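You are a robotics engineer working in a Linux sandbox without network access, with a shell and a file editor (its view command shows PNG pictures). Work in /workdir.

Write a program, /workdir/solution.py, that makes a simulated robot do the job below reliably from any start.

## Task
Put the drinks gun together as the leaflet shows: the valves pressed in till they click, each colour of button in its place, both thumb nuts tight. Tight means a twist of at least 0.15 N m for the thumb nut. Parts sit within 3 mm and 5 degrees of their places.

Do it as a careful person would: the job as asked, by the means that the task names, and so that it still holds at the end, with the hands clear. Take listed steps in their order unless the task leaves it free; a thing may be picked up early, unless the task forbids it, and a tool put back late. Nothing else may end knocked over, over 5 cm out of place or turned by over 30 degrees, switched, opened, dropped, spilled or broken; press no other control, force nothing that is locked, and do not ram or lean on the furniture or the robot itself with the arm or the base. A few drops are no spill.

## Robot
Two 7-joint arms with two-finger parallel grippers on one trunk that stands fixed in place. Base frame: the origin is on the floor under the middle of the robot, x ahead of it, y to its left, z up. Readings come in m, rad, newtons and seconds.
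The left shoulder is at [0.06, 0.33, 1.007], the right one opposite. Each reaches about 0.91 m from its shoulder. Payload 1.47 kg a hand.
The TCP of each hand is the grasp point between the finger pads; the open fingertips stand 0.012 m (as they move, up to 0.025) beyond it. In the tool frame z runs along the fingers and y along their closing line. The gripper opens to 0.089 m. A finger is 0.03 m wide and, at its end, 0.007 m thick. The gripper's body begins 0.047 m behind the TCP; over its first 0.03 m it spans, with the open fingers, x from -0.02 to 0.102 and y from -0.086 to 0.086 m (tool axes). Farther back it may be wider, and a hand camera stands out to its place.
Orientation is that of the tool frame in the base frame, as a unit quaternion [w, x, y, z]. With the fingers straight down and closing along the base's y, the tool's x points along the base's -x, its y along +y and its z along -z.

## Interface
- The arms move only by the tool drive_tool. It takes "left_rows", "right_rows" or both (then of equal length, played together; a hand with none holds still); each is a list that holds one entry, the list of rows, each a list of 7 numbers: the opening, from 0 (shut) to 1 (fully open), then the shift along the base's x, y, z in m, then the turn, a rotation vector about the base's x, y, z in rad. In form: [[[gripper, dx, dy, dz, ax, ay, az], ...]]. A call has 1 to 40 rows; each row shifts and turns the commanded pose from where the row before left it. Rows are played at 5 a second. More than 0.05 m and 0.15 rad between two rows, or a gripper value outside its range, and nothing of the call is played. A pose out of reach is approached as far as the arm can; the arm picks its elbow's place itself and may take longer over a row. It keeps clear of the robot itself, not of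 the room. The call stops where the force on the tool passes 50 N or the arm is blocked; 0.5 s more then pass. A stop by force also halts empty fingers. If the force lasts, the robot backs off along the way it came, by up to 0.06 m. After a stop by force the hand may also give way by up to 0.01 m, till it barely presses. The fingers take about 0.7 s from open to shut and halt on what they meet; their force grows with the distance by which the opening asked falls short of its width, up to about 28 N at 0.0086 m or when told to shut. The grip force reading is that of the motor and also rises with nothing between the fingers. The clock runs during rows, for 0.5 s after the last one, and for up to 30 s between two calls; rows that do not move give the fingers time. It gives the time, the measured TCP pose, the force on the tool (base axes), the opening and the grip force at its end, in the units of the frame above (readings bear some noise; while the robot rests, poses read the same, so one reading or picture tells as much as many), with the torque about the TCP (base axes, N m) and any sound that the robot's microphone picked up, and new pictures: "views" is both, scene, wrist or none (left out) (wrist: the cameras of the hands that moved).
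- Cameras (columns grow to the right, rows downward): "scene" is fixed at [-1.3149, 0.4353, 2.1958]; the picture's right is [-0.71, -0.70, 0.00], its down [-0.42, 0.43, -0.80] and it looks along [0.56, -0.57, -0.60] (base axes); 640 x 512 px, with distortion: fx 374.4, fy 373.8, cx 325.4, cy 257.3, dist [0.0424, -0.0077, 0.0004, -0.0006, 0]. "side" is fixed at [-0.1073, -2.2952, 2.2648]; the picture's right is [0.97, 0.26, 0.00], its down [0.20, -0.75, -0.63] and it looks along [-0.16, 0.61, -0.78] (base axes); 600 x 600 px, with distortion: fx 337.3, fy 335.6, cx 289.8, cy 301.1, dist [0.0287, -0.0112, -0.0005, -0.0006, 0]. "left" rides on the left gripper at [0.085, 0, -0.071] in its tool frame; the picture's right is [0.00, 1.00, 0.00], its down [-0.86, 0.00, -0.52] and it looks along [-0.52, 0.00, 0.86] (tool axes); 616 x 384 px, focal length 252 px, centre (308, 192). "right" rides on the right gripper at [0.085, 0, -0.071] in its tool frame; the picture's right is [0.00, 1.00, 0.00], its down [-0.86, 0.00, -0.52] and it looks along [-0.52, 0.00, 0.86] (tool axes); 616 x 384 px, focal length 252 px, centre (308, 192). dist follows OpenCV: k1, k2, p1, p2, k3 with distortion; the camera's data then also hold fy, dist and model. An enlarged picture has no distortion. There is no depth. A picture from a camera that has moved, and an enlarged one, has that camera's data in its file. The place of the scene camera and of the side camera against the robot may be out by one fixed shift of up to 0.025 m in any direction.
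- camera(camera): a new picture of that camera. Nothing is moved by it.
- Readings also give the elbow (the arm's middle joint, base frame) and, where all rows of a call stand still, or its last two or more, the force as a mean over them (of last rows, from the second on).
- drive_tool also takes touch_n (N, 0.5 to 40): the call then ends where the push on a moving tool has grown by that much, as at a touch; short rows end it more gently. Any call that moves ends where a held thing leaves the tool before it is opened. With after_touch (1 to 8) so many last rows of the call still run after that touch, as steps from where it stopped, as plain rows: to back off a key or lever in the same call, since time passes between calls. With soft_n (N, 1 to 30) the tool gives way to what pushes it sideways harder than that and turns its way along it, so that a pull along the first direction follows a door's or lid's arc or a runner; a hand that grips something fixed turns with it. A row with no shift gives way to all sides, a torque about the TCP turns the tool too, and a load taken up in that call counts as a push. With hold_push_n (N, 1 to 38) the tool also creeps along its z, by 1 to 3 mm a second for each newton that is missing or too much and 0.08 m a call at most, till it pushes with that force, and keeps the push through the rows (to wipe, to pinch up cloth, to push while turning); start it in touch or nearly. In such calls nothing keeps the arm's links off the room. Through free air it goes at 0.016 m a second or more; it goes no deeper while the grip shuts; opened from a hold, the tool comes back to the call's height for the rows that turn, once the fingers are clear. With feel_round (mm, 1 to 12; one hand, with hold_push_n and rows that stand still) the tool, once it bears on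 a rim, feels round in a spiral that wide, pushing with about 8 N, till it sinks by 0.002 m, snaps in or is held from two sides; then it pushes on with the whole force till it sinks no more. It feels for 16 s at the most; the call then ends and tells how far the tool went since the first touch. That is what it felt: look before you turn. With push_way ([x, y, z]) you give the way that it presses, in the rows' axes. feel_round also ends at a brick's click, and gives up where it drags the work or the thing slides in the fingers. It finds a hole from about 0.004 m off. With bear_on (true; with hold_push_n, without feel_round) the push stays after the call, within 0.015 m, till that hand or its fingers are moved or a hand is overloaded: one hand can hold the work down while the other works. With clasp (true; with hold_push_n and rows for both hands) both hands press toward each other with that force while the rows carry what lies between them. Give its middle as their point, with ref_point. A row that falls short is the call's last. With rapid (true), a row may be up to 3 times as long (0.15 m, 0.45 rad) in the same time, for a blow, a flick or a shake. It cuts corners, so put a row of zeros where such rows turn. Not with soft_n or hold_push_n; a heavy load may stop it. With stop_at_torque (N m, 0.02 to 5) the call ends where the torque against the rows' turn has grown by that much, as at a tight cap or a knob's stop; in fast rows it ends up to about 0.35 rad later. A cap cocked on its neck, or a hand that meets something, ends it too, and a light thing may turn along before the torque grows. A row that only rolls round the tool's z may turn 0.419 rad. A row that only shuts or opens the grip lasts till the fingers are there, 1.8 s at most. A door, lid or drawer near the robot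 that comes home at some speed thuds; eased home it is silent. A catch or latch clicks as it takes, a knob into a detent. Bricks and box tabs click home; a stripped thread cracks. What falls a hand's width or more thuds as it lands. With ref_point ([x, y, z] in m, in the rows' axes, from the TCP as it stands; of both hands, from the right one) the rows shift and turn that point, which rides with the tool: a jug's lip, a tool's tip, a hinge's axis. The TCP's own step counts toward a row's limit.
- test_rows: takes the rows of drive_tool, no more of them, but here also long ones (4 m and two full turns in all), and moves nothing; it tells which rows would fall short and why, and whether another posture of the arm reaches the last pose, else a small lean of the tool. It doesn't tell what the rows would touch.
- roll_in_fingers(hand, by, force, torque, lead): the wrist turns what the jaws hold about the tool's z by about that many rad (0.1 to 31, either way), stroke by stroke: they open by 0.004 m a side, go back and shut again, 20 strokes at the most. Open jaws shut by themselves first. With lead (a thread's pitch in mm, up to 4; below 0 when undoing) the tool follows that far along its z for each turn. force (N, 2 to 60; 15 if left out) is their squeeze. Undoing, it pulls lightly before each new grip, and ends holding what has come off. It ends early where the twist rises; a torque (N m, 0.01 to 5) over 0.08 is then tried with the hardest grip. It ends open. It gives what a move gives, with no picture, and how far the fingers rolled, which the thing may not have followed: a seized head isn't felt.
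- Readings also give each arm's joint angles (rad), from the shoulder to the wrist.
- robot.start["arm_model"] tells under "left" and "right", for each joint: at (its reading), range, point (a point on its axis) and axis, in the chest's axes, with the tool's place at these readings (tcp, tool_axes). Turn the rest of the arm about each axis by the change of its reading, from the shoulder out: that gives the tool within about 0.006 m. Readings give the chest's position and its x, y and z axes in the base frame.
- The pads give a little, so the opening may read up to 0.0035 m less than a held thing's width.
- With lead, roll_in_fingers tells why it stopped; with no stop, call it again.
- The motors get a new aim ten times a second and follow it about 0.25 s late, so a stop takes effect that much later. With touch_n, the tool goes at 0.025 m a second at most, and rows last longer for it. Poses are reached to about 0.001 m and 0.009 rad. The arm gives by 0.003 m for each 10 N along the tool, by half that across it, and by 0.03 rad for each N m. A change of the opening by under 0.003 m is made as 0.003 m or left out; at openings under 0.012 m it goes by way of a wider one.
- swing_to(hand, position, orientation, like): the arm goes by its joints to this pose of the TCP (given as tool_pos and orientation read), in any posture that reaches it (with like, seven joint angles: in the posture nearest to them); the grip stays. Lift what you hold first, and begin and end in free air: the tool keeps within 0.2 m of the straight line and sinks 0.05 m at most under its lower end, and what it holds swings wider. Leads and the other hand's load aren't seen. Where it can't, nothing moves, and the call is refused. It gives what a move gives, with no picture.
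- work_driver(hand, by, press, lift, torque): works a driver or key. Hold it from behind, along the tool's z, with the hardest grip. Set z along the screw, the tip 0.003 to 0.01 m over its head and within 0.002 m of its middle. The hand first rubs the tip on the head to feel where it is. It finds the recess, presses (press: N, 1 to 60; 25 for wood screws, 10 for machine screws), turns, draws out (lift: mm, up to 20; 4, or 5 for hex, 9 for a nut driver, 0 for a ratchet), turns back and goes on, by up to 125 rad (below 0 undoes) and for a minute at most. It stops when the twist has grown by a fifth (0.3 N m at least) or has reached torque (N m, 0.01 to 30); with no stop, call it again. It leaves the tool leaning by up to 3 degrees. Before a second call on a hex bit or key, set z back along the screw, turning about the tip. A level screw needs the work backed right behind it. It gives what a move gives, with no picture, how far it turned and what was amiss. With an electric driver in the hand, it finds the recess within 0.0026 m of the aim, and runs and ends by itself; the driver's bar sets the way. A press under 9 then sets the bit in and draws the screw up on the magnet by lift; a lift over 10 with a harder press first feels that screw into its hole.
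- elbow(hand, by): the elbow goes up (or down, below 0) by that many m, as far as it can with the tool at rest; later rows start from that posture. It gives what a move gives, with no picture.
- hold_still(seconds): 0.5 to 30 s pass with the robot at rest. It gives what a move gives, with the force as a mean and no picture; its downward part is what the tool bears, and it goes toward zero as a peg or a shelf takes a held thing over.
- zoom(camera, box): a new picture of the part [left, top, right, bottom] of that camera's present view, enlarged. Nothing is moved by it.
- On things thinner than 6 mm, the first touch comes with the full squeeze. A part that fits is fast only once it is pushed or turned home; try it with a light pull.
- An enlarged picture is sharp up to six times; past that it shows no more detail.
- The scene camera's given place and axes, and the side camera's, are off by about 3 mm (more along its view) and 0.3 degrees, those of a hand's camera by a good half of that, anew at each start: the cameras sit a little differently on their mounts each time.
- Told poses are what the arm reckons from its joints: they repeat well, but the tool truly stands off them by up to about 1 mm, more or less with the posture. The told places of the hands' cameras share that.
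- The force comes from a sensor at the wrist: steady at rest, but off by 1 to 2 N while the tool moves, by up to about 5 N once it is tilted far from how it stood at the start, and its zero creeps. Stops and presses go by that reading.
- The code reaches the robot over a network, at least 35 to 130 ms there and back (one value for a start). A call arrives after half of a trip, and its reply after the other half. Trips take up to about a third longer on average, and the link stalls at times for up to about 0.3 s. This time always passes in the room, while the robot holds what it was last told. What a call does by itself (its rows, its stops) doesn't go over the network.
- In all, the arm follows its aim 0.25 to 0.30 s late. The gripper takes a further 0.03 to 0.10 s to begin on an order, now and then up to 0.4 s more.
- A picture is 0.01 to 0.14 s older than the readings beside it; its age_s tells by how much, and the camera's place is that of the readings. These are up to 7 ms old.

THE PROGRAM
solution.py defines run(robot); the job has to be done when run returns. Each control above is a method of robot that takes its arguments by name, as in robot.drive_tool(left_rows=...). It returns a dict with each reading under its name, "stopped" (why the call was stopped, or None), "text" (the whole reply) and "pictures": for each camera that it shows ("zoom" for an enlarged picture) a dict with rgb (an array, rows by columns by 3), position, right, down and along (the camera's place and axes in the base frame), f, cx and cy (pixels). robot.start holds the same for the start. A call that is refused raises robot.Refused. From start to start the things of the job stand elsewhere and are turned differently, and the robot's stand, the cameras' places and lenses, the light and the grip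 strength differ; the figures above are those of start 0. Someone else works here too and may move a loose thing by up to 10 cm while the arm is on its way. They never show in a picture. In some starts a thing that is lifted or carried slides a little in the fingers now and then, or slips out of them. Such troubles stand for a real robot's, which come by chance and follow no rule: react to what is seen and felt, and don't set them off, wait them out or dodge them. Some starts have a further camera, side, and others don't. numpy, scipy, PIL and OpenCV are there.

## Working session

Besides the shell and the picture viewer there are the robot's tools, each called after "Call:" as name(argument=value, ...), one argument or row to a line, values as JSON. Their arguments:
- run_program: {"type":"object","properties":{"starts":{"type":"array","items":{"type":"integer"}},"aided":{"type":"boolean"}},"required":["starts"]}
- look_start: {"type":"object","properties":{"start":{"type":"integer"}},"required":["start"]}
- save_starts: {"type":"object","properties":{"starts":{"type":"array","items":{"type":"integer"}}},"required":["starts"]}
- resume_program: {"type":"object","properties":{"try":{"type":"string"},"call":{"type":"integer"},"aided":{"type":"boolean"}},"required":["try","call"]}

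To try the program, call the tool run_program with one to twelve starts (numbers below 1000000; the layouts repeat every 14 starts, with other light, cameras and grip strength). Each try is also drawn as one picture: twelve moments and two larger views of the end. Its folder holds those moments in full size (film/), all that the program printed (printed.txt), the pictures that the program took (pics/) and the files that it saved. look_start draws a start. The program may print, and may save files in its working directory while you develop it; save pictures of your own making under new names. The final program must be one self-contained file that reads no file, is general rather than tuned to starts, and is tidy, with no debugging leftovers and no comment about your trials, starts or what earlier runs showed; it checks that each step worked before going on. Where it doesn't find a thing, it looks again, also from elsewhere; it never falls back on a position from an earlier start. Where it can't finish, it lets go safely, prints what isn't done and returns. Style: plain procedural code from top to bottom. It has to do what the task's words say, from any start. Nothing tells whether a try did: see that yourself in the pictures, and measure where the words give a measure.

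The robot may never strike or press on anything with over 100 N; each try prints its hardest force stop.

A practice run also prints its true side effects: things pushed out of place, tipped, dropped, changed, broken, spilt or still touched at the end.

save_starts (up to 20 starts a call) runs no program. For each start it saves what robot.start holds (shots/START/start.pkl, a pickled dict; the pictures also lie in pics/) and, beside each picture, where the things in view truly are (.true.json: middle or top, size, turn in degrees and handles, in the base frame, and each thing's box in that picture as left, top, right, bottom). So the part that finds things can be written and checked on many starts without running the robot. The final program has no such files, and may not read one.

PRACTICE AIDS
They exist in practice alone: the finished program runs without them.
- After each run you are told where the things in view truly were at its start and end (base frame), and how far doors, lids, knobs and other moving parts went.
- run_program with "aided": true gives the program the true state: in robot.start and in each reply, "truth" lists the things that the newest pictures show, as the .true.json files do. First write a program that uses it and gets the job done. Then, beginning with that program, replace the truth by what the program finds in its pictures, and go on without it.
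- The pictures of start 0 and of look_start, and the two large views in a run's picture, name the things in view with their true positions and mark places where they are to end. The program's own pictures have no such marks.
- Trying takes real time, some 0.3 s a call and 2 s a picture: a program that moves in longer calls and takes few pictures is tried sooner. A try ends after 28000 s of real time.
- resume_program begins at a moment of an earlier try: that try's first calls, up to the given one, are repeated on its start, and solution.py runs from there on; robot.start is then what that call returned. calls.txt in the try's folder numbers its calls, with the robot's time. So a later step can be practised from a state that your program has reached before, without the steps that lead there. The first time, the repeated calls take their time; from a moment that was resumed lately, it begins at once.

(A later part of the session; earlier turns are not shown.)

View /workdir/pics/ov0.png

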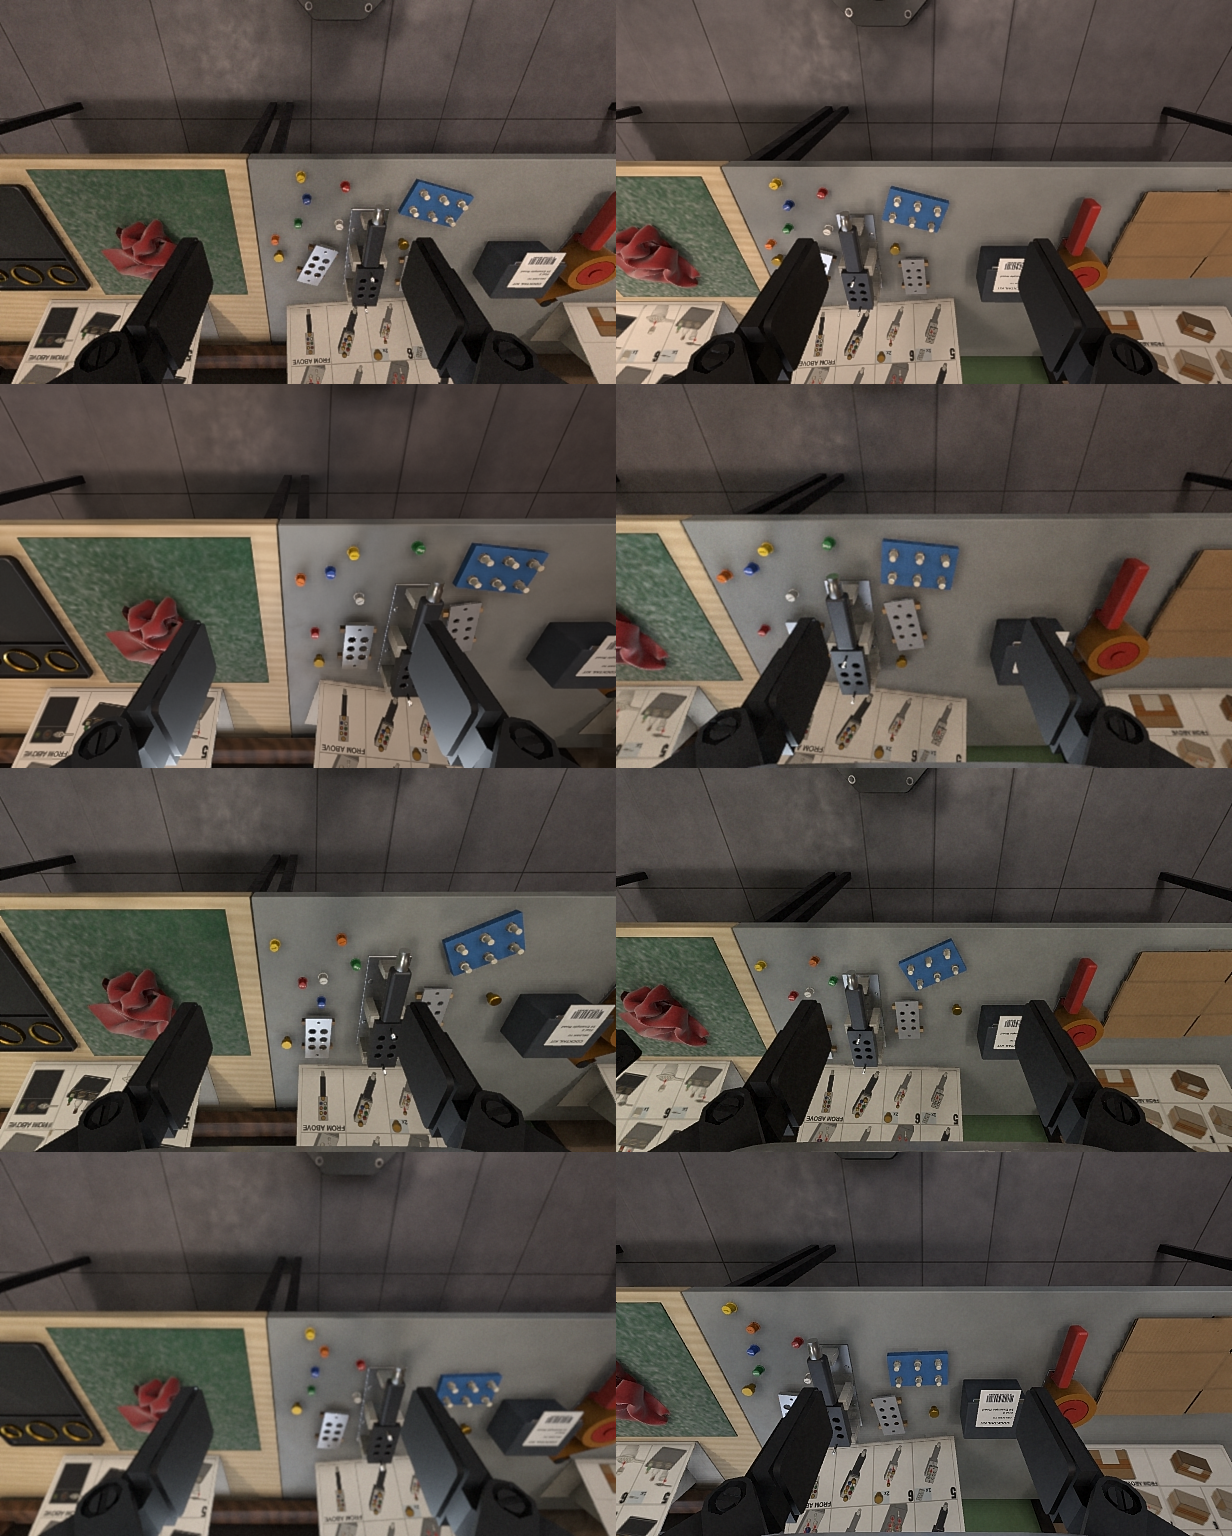

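View /workdir/pics/ov12.png

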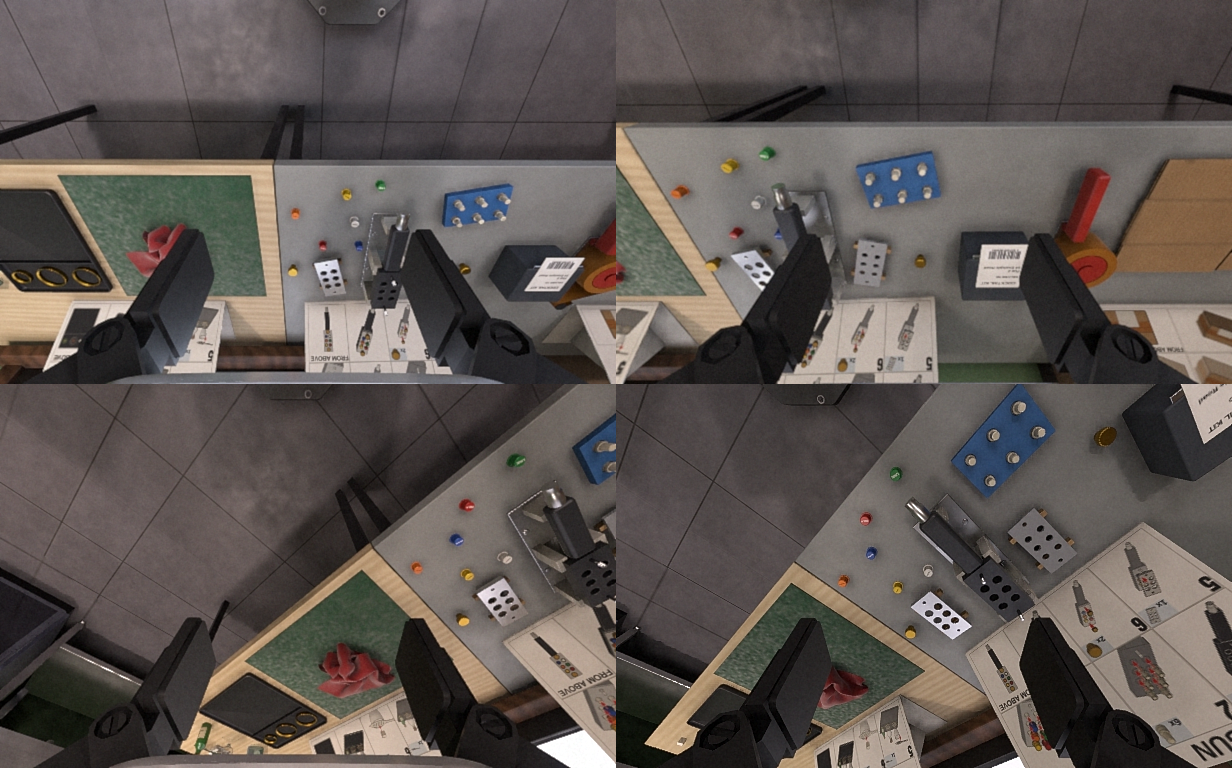

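View /workdir/pics/ov4.png

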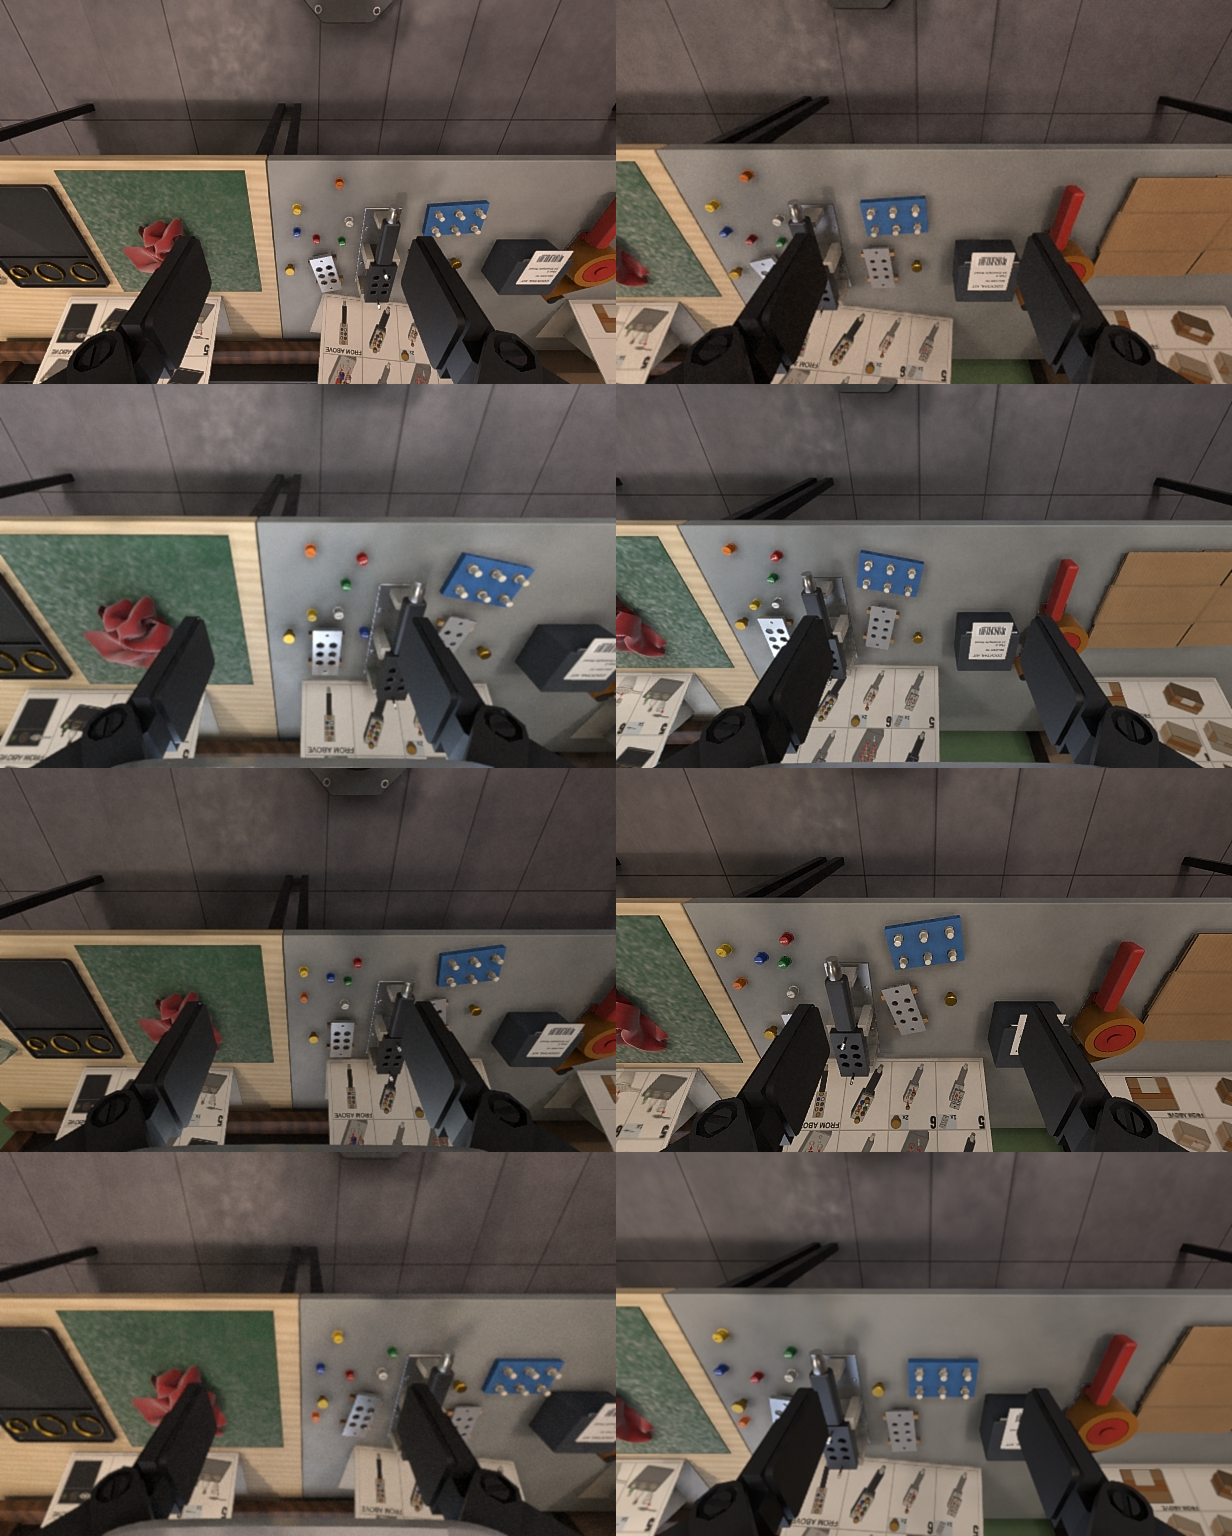

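```bash
cd /workdir; cat > solution.py <<'EOF'
import numpy as np
from scipy.spatial.transform import Rotation as Rot
def q2R(q): return Rot.from_quat([q[1],q[2],q[3],q[0]]).as_matrix()
def R2q(R):
    q=Rot.from_matrix(R).as_quat(); return [float(q[3]),float(q[0]),float(q[1]),float(q[2])]
def run(robot):
    print(robot.start.keys())
    print(robot.start.get('truth'))
    r=robot.zoom(camera='right',box=[280,290,440,384])
    print(r['text']); print({k:v for k,v in r['pictures']['zoom'].items() if k!='rgb'}, r['pictures']['zoom']['rgb'].shape)
    r=robot.zoom(camera='right',box=[330,200,430,320])
    r=robot.zoom(camera='left',box=[210,200,320,320])
    r=robot.zoom(camera='side',box=[480,160,580,260])
    r=robot.zoom(camera='scene',box=[60,200,160,310])
    # tilt hand forward
    rows=[[1,0.01,0.01,-0.005,0,-0.06,0]]*8
    r=robot.drive_tool(right_rows=[rows],views='wrist')
    print(r['text'])
    r=robot.zoom(camera='right',box=[200,130,470,384])
EOF
```

```text
(no output)
```

Call:
run_program(
  starts=[0],
  aided=true,
)

```text
start 0: the program ran to its end; ended at 3 s after 7 calls; force stops 0; side effects: none; picture: runs/002_start0/film.png
truly, at the start (base frame, m): red button middle [0.535, -0.042, 0.738], turned -108.0 degrees; yellow button middle [0.514, -0.13, 0.738], turned -64.0 degrees; green button middle [0.626, -0.137, 0.738], turned -82.0 degrees; orange button middle [0.672, -0.19, 0.738], turned -81.0 degrees; white button middle [0.63, -0.049, 0.738], turned -108.0 degrees; blue button middle [0.564, -0.119, 0.738], turned -62.0 degrees; retainer plate middle [0.774, 0.139, 0.744], turned -87.0 degrees; face plate middle [0.744, -0.095, 0.747], turned -112.0 degrees; valve cartridge middle [0.568, 0.19, 0.749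], turned -107.0 degrees; valve cartridge middle [0.556, 0.15, 0.749], turned -107.0 degrees; valve cartridge middle [0.544, 0.11, 0.749], turned -107.0 degrees; valve cartridge middle [0.609, 0.178, 0.749], turned -107.0 degrees; valve cartridge middle [0.597, 0.138, 0.749], turned -107.0 degrees; valve cartridge middle [0.584, 0.098, 0.749], turned -107.0 degrees; thumb nut middle [0.68, 0.097, 0.741], turned -66.0 degrees; thumb nut middle [0.716, -0.183, 0.741], turned -116.0 degrees
truly, at the end (base frame, m): red button middle [0.535, -0.042, 0.738], turned -108.0 degrees; yellow button middle [0.514, -0.13, 0.738], turned -64.0 degrees; green button middle [0.626, -0.137, 0.738], turned -82.0 degrees; orange button middle [0.672, -0.19, 0.738], turned -81.0 degrees; white button middle [0.63, -0.049, 0.738], turned -108.0 degrees; blue button middle [0.564, -0.119, 0.738], turned -62.0 degrees; retainer plate middle [0.774, 0.139, 0.744], turned -87.0 degrees; face plate middle [0.744, -0.095, 0.747], turned -112.0 degrees; valve cartridge middle [0.568, 0.19, 0.749], turned -107.0 degrees; valve cartridge middle [0.556, 0.15, 0.749], turned -107.0 degrees; valve cartridge middle [0.544, 0.11, 0.749], turned -107.0 degrees; valve cartridge middle [0.609, 0.178, 0.749], turned -107.0 degrees; valve cartridge middle [0.597, 0.138, 0.749], turned -107.0 degrees; valve cartridge middle [0.584, 0.098, 0.749], turned -107.0 degrees; thumb nut middle [0.68, 0.097, 0.741], turned -66.0 degrees; thumb nut middle [0.716, -0.183, 0.741], turned -116.0 degrees
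], 'yaw': -87.0, 'tilt': 0, 'foot_top_z': [0.742, 0.747]}, {'name': 'face plate', 'centre': [0.744, -0.095, 0.747], 'size': [0.054, 0.124, 0.01], 'yaw': -112.0, 'tilt': 0, 'foot_top_z': [0.742, 0.752]}, {'name': 'valve cartridge', 'centre': [0.568, 0.19, 0.749], 'size': [0.014, 0.014, 0.031], 'yaw': -107.0, 'tilt': 0, 'foot_top_z': [0.734, 0.765]}, {'name': 'valve cartridge', 'centre': [0.556, 0.15, 0.749], 'size': [0.014, 0.014, 0.031], 'yaw': -107.0, 'tilt': 0, 'foot_top_z': [0.734, 0.765]}, {'name': 'valve cartridge', 'centre': [0.544, 0.11, 0.749], 'size': [0.014, 0.014, 0.031], 'yaw': -107.0, 'tilt': 0, 'foot_top_z': [0.734, 0.765]}, {'name': 'valve cartridge', 'centre': [0.609, 0.178, 0.749], 'size': [0.014, 0.014, 0.031], 'yaw': -107.0, 'tilt': 0, 'foot_top_z': [0.734, 0.765]}, {'name': 'valve cartridge', 'centre': [0.597, 0.138, 0.749], 'size': [0.014, 0.014, 0.031], 'yaw': -107.0, 'tilt': 0, 'foot_top_z': [0.734, 0.765]}, {'name': 'valve cartridge', 'centre': [0.584, 0.098, 0.749], 'size': [0.014, 0.014, 0.031], 'yaw': -107.0, 'tilt': 0, 'foot_top_z': [0.734, 0.765]}, {'name': 'thumb nut', 'centre': [0.68, 0.097, 0.741], 'size': [0.023, 0.023, 0.022], 'yaw': -66.0, 'tilt': 0, 'foot_top_z': [0.73, 0.752]}, {'name': 'thumb nut', 'centre': [0.716, -0.183, 0.741], 'size': [0.023, 0.023, 0.022], 'yaw': -116.0, 'tilt': 0, 'foot_top_z': [0.73, 0.752]}]
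3.85 times; it has an f, cx and cy of its own
{'position': array([ 0.2869, -0.1157,  1.1669]), 'right': array([9.e-04, 1.e+00, 1.e-04]), 'down': array([ 8.563e-01, -8.000e-04,  5.164e-01]), 'along': array([ 5.164e-01, -4.000e-04, -8.563e-01]), 'f': 969.6, 'cx': 107.8, 'cy': -355.2, 'age_s': 0.022} (384, 616, 3)
clock: 2.8
left_tool_pos: [0.3562, 0.1637, 1.1021]
left_orientation: [0.0, 0.0, 1.0, -0.001]
left_contact_force: [0.1, 0.1, 0.1]
left_moment: [0.0, 0.02, 0.0]
left_opening: 0.0887
left_gripper_force: 0.1
left_joint angles: [1.21, -0.548, -0.501, 2.084, -0.251, 1.548, -2.363]
left_elbow: [0.0431, 0.4451, 1.281]
right_tool_pos: [0.4538, -0.0367, 1.0564]
right_orientation: [0.236, 0.0, 0.972, -0.001]
right_contact_force: [0.0, 0.0, -0.2]
right_moment: [-0.01, -0.03, -0.01]
right_opening: 0.0887
right_gripper_force: 0.1
right_joint angles: [0.937, -0.223, -0.161, 2.149, -0.464, 0.915, -2.135]
right_elbow: [0.058, -0.3469, 1.304]
right joints allow a turn about the tool's z of: [5.236, -0.873]
chest position: [0.0002, 0.0002, 1.0071]
chest axes: [[1.0, 0.0, -0.0001], [0.0, 1.0, 0.0], [0.0001, 0.0, 1.0]]
```

```bash
cd /workdir; ls -R runs; cat runs/002_start0/calls.txt; head -c 600 runs/002_start0/printed.txt
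```

```text
runs:
002_start0

runs/002_start0:
calls.txt
film
film.png
pics
printed.txt
solution.py

runs/002_start0/film:
00_0s.png
01_0s.png
02_0s.png
03_0s.png
04_0s.png
05_0s.png
06_3s.png
07_3s.png
08_3s.png
09_3s.png
10_3s.png
11_3s.png

runs/002_start0/pics:
000_left.json
000_left.png
000_right.json
000_right.png
000_scene.json
000_scene.png
000_side.json
000_side.png
001_zoom.json
001_zoom.png
002_zoom.json
002_zoom.png
003_zoom.json
003_zoom.png
004_zoom.json
004_zoom.png
005_zoom.json
005_zoom.png
006_right.json
006_right.png
007_zoom.json
007_zoom.png
1 0.1 s zoom
2 0.2 s zoom
3 0.3 s zoom
4 0.4 s zoom
5 0.6 s zoom
6 2.8 s drive_tool
7 2.9 s zoom
dict_keys(['stopped', 'text', 'clock', 'left_tool_pos', 'left_orientation', 'left_contact_force', 'left_moment', 'left_opening', 'left_gripper_force', 'left_joint angles', 'left_elbow', 'right_tool_pos', 'right_orientation', 'right_contact_force', 'right_moment', 'right_opening', 'right_gripper_force', 'right_joint angles', 'right_elbow', 'chest position', 'chest axes', 'truth', 'pictures', 'arm_model'])
[{'name': 'red button', 'centre': [0.535, -0.042, 0.738], 'size': [0.019, 0.018, 0.017], 'yaw': -108.0, 'tilt': 0, 'foot_top_z': [0.73, 0.747]}, {'name': 'yellow button', 'centre': [0.514, -0.
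```

View /workdir/runs/002_start0/film.png

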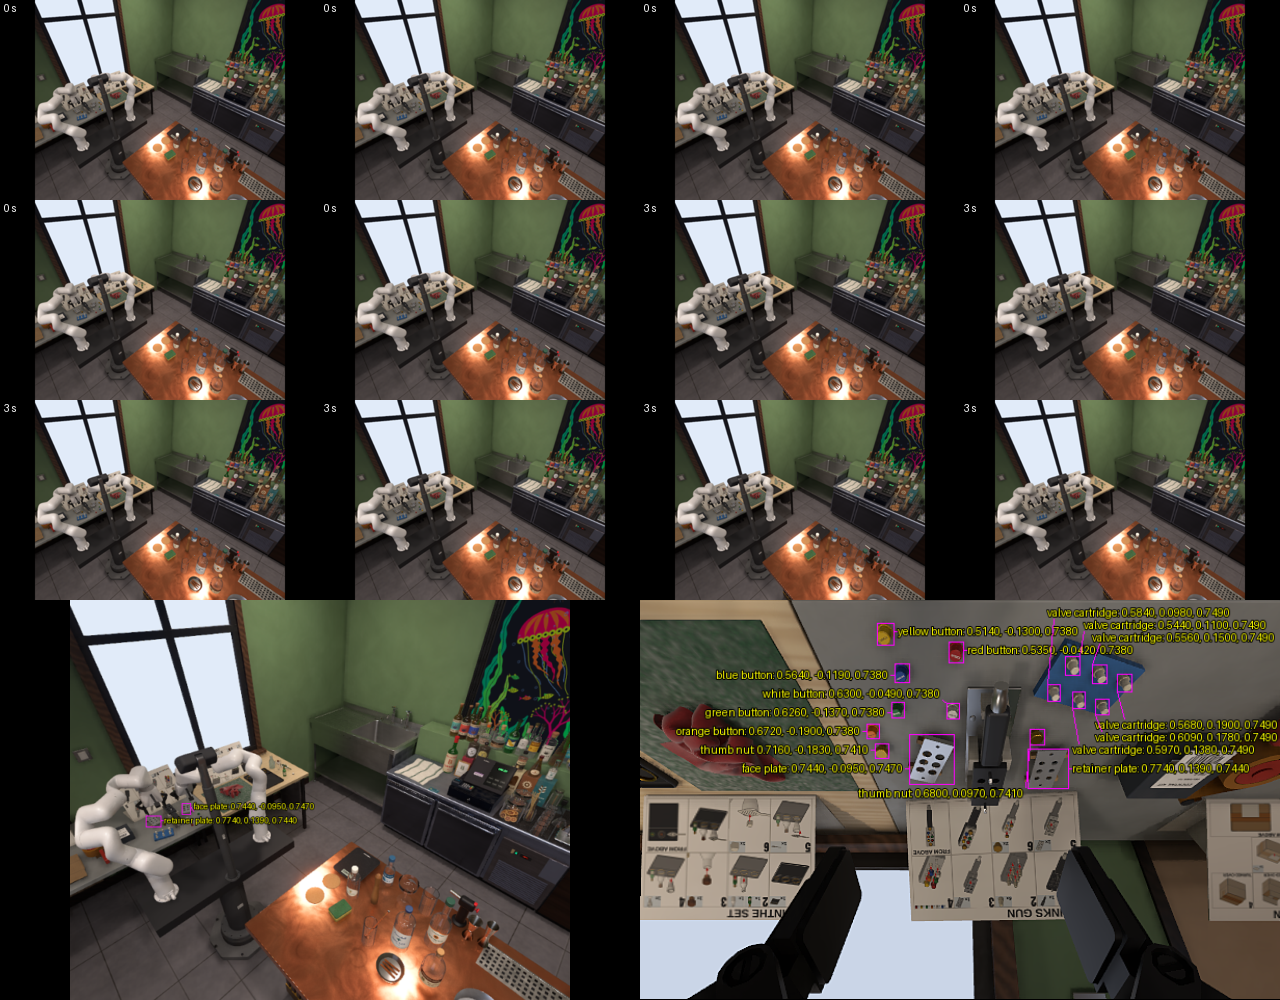

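```bash
cd /workdir; cat > mont.py <<'EOF'
import sys, cv2, numpy as np
def mont(files,out,cols=2,rot=False,scale=1):
    ims=[cv2.imread(f) if isinstance(f,str) else f for f in files]
    if rot: ims=[i[::-1,::-1] for i in ims]
    if scale!=1: ims=[cv2.resize(i,None,fx=scale,fy=scale,interpolation=cv2.INTER_AREA if scale<1 else cv2.INTER_CUBIC) for i in ims]
    h=max(i.shape[0] for i in ims); w=max(i.shape[1] for i in ims)
    rows=(len(ims)+cols-1)//cols
    M=np.zeros((rows*h,cols*w,3),np.uint8)
    for k,i in enumerate(ims):
        M[k//cols*h:k//cols*h+i.shape[0],k%cols*w:k%cols*w+i.shape[1]]=i
    cv2.imwrite(out,M)
if __name__=='__main__':
    a=sys.argv[1:]
    mont(a[4:],a[0],int(a[1]),bool(int(a[2])),float(a[3]))
EOF
P=runs/002_start0/pics; python3 mont.py pics/m.png 2 1 1 $P/001_zoom.png $P/002_zoom.png $P/003_zoom.png $P/006_right.png $P/007_zoom.png; python3 -c "
import cv2
for i in (1,2,3,4,5,7): print(cv2.imread('runs/002_start0/pics/%03d_zoom.png'%i).shape)"; cat $P/002_zoom.json
```

```text
(384, 616, 3)
(384, 616, 3)
(384, 616, 3)
(600, 600, 3)
(512, 640, 3)
(384, 616, 3)
{"position": [0.2869, -0.1157, 1.1668], "right": [0.0008, 1.0, -0.0], "down": [0.8563, -0.0006, 0.5163], "along": [0.5163, -0.0004, -0.8563], "f": 805.9, "cx": 77.6, "cy": -25.6, "age_s": 0.032}
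```

View /workdir/pics/m.png

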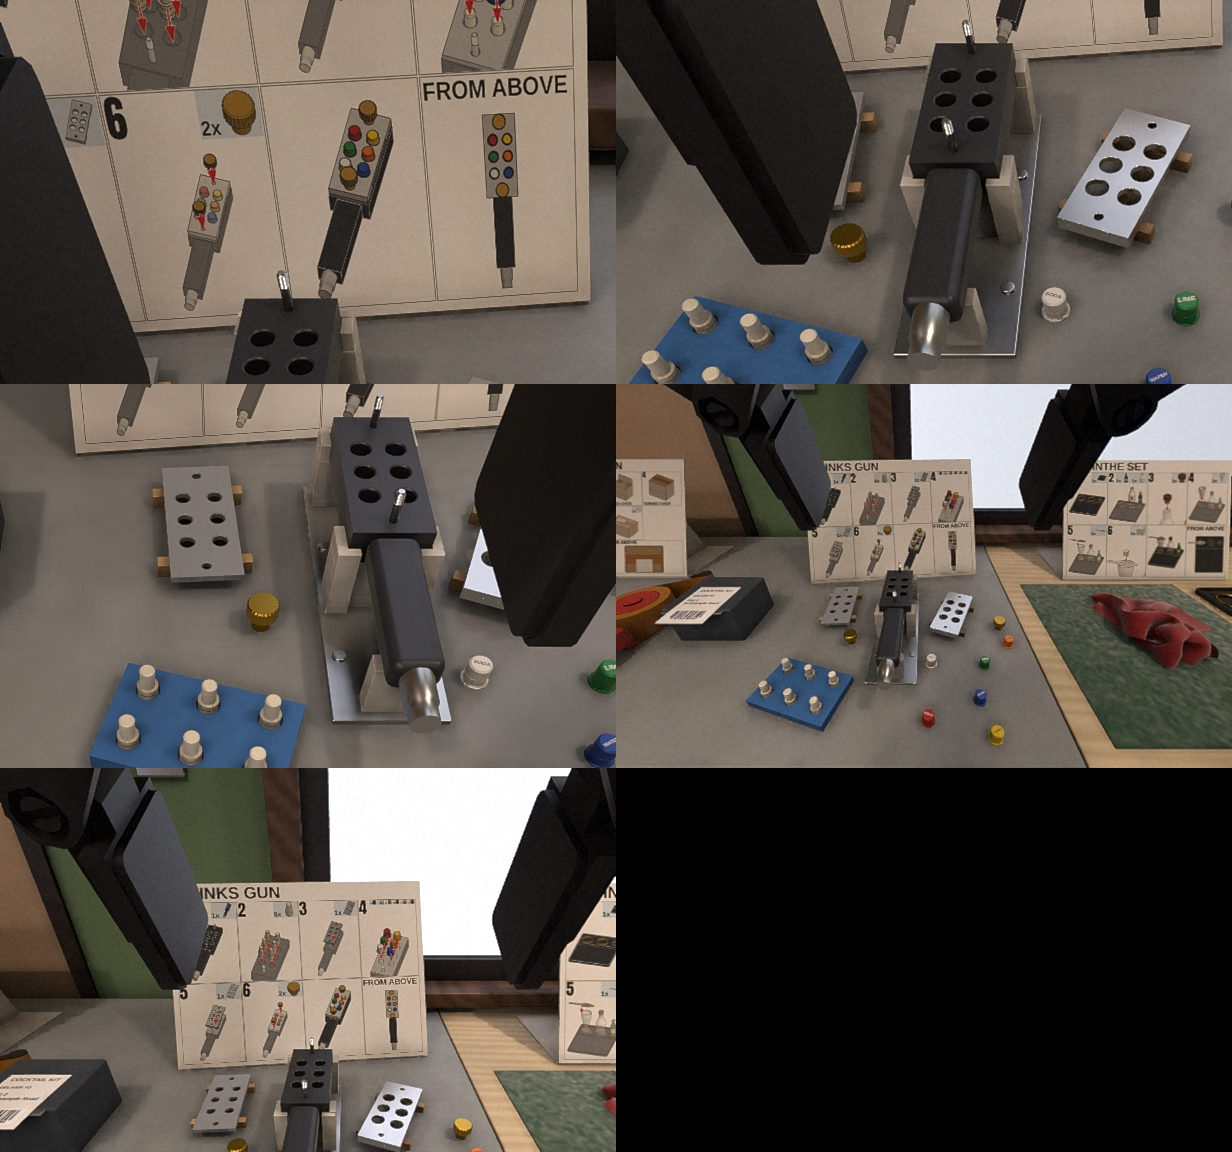

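```bash
cd /workdir; cat > lib0.py <<'EOF'
import numpy as np, pickle
from scipy.spatial.transform import Rotation as Rot
S={}
def q2R(q): return Rot.from_quat([q[1],q[2],q[3],q[0]]).as_matrix()
def R2q(R):
    q=Rot.from_matrix(R).as_quat(); return [float(q[3]),float(q[0]),float(q[1]),float(q[2])]
DOWN=np.array([[-1.,0,0],[0,1,0],[0,0,-1]])
def Rz(a): return Rot.from_rotvec([0,0,a]).as_matrix()
def Ry(a): return Rot.from_rotvec([0,a,0]).as_matrix()
def Rx(a): return Rot.from_rotvec([a,0,0]).as_matrix()
def init(robot):
    S['robot']=robot; S['r']=robot.start; S['g']={h:robot.start[h+'_opening']/0.0887 for h in('left','right')}; S['log']=[]
def call(name,**k):
    r=getattr(S['robot'],name)(**k)
    if 'left_tool_pos' in r: S['r']=r
    return r
def pose(h): return np.array(S['r'][h+'_tool_pos']),q2R(S['r'][h+'_orientation'])
def move(h,p,R=None,g=None,step=0.04,astep=0.12,extra=0,**k):
    p0,R0=pose(h)
    if R is None: R=R0
    if g is not None: S['g'][h]=g
    d=np.array(p)-p0; a=Rot.from_matrix(R@R0.T).as_rotvec()
    n=int(max(1,np.ceil(np.linalg.norm(d)/step),np.ceil(np.linalg.norm(a)/astep)))
    n=min(n,40-extra)
    gg=float(min(1,S['g'][h]))
    rows=[[gg]+list(map(float,d/n))+list(map(float,a/n))]*n+[[gg,0,0,0,0,0,0]]*extra
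    r=call('drive_tool',**{h+'_rows':[rows]},**k)
    p1,R1=pose(h)
    print('move',h,np.round(p,4),'err',np.round((p1-p)*1000,1),np.round(Rot.from_matrix(R1@R.T).as_rotvec(),3),'F',r[h+'_contact_force'],'open',r[h+'_opening'],r[h+'_gripper_force'],r['stopped'], r['clock'])
    return r
CP=np.array([0.085,0,-0.071]); CA=np.array([-0.5164,0,0.8563]); CD=np.array([-0.8563,0,-0.5164]); CR=np.array([0,1.,0])
def zoom_at(h,P,z=3):
    p,R=pose(h)
    d=R.T@(np.array(P)-p)-CP
    u=308+251.8*d@CR/(d@CA); v=192+251.8*d@CD/(d@CA)
    w=308/z; hh=192/z
    u=np.clip(u,w,616-w); v=np.clip(v,hh,384-hh)
    r=call('zoom',camera=h,box=[float(u-w),float(v-hh),float(u+w),float(v+hh)])
    return r['pictures']['zoom']
def look_from(h,P,dist,yaw,pitch,v=0,**k):
    # pitch: tool tilt; camera axis at 31deg+pitch from vertical
    R=Rz(yaw)@Ry(-pitch)@DOWN
    ray=CA+v*CD; ray/=np.linalg.norm(ray)
    cam=np.array(P)-R@ray*dist
    return move(h,cam-R@CP,R,**k)
def things(name,r=None):
    return [t for t in (r or S['robot'].start)['truth'] if t['name']==name]
EOF
cat lib0.py > solution.py; cat >> solution.py <<'EOF'
def run(robot):
    init(robot)
    move('left',[0.40,0.35,1.05])
    h='right'
    look_from(h,[0.98,0.02,0.86],0.45,0,0.6)
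    call('camera',camera=h)
    for y in (0.11,-0.06):
      for z,x in ((0.92,1.0),(0.79,0.95)):
        zoom_at(h,[x,y,z],5)
    G=[0.77,0.02,0.83]
    look_from(h,G,0.2,0,0.0)
    call('camera',camera=h)
    zoom_at(h,G,3)
    look_from(h,G,0.25,0.9,0.3)
    call('camera',camera=h)
    zoom_at(h,G,3)
    look_from(h,G,0.25,0,-0.5)
    call('camera',camera=h)
    zoom_at(h,G,2)
    P=[0.744,-0.095,0.747]
    look_from(h,P,0.30,0.9,0.3)
    zoom_at(h,P,3)
    zoom_at(h,[0.716,-0.183,0.741],6)
    zoom_at(h,[0.672,-0.19,0.738],6)
    zoom_at(h,[0.63,-0.049,0.738],6)
    P=[0.556,0.15,0.749]
    move(h,[0.5,0,1.0])
    look_from(h,P,0.25,0.5,0.4)
    zoom_at(h,P,3)
    zoom_at(h,[0.544,0.11,0.749],6)
    zoom_at(h,[0.774,0.139,0.744],6)
EOF
```

```text
(no output)
```

Call:
run_program(
  starts=[0],
)

```text
start 0: the program ran to its end; ended at 19 s after 26 calls; force stops 0; side effects: none; picture: runs/003_start0/film.png
truly, at the start (base frame, m): red button middle [0.535, -0.042, 0.738], turned -108.0 degrees; yellow button middle [0.514, -0.13, 0.738], turned -64.0 degrees; green button middle [0.626, -0.137, 0.738], turned -82.0 degrees; orange button middle [0.672, -0.19, 0.738], turned -81.0 degrees; white button middle [0.63, -0.049, 0.738], turned -108.0 degrees; blue button middle [0.564, -0.119, 0.738], turned -62.0 degrees; retainer plate middle [0.774, 0.139, 0.744], turned -87.0 degrees; face plate middle [0.744, -0.095, 0.747], turned -112.0 degrees; valve cartridge middle [0.568, 0.19, 0.749], turned -107.0 degrees; valve cartridge middle [0.556, 0.15, 0.749], turned -107.0 degrees; valve cartridge middle [0.544, 0.11, 0.749], turned -107.0 degrees; valve cartridge middle [0.609, 0.178, 0.749], turned -107.0 degrees; valve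 cartridge middle [0.597, 0.138, 0.749], turned -107.0 degrees; valve cartridge middle [0.584, 0.098, 0.749], turned -107.0 degrees; thumb nut middle [0.68, 0.097, 0.741], turned -66.0 degrees; thumb nut middle [0.716, -0.183, 0.741], turned -116.0 degrees
truly, at the end (base frame, m): red button middle [0.535, -0.042, 0.738], turned -108.0 degrees; yellow button middle [0.514, -0.13, 0.738], turned -64.0 degrees; green button middle [0.626, -0.137, 0.738], turned -82.0 degrees; orange button middle [0.672, -0.19, 0.738], turned -81.0 degrees; white button middle [0.63, -0.049, 0.738], turned -108.0 degrees; blue button middle [0.564, -0.119, 0.738], turned -62.0 degrees; retainer plate middle [0.774, 0.139, 0.744], turned -87.0 degrees; face plate middle [0.744, -0.095, 0.747], turned -112.0 degrees; valve cartridge middle [0.568, 0.19, 0.749], turned -107.0 degrees; valve cartridge middle [0.556, 0.15, 0.749], turned -107.0 degrees; valve cartridge middle [0.544, 0.11, 0.749], turned -107.0 degrees; valve cartridge middle [0.609, 0.178, 0.749], turned -107.0 degrees; valve cartridge middle [0.597, 0.138, 0.749], turned -107.0 degrees; valve cartridge middle [0.584, 0.098, 0.749], turned -107.0 degrees; thumb nut middle [0.68, 0.097, 0.741], turned -66.0 degrees; thumb nut middle [0.716, -0.183, 0.741], turned -116.0 degrees
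move left [0.4  0.35 1.05] err [ 0.  -0.9  0.8] [0. 0. 0.] F [-0.1, 0.2, -0.1] open 0.0887 0.0 None 2.4
move right [0.6809 0.02   1.0362] err [-0.4  0.  -0.4] [-0.004  0.003 -0.001] F [0.1, 0.2, -0.1] open 0.0887 0.1 None 5.0
move right [0.7517 0.02   0.9303] err [-30.6  -0.8  43.3] [ 0.002 -0.249 -0.004] F [0.2, 0.1, 0.0] open 0.0887 0.1 None 7.3
move right [ 0.7175 -0.0461  0.9537] err [-0.1  8.7  1.7] [-0.005  0.009 -0.115] F [-0.3, -0.1, 0.2] open 0.0887 0.1 None 10.6
move right [0.7999 0.02   0.9767] err [-78.4 -51.9 -20.5] [ 0.294 -0.7    0.695] F [-0.1, 0.5, -0.1] open 0.0887 0.2 None 11.8
move right [ 0.6683 -0.1904  0.9039] err [29.3 80.9 28. ] [-0.013  0.024 -0.091] F [0.6, -0.8, -0.3] open 0.0887 0.0 None 13.3
move right [0.5 0.  1. ] err [ 0.6 -0.7  0.3] [0.    0.004 0.   ] F [0.1, -0.4, 0.0] open 0.0887 0.1 None 16.4
move right [0.4715 0.1038 0.8636] err [-0.2  0.4  0.6] [-0.004 -0.004  0.002] F [-0.2, 0.0, -0.1] open 0.0887 0.1 None 18.1
```

```bash
cd /workdir; P=runs/003_start0/pics; ls $P | grep png | tr '\n' ' '; python3 mont.py pics/m.png 2 1 1 $P/003*.png $P/004*.png $P/006*.png $P/005*.png $P/007*.png $P/009*.png $P/010*.png;  python3 mont.py pics/m2.png 2 1 1 $P/01[2-9]*.png $P/02*.png
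```

```text
000_left.png 000_right.png 000_scene.png 000_side.png 004_right.png 005_zoom.png 006_zoom.png 007_zoom.png 008_zoom.png 010_right.png 011_zoom.png 014_right.png 015_zoom.png 017_right.png 018_zoom.png 020_zoom.png 021_zoom.png 022_zoom.png 023_zoom.png 027_zoom.png 028_zoom.png 029_zoom.png [ WARN:0@0.011] global loadsave.cpp:275 findDecoder imread_('runs/003_start0/pics/003*.png'): can't open/read file: check file path/integrity
[ WARN:0@0.053] global loadsave.cpp:275 findDecoder imread_('runs/003_start0/pics/009*.png'): can't open/read file: check file path/integrity
Traceback (most recent call last):
  File "/workdir/mont.py", line 14, in <module>
    mont(a[4:],a[0],int(a[1]),bool(int(a[2])),float(a[3]))
    ~~~~^^^^^^^^^^^^^^^^^^^^^^^^^^^^^^^^^^^^^^^^^^^^^^^^^^
  File "/workdir/mont.py", line 4, in mont
    if rot: ims=[i[::-1,::-1] for i in ims]
                 ~^^^^^^^^^^^
TypeError: 'NoneType' object is not subscriptable
```

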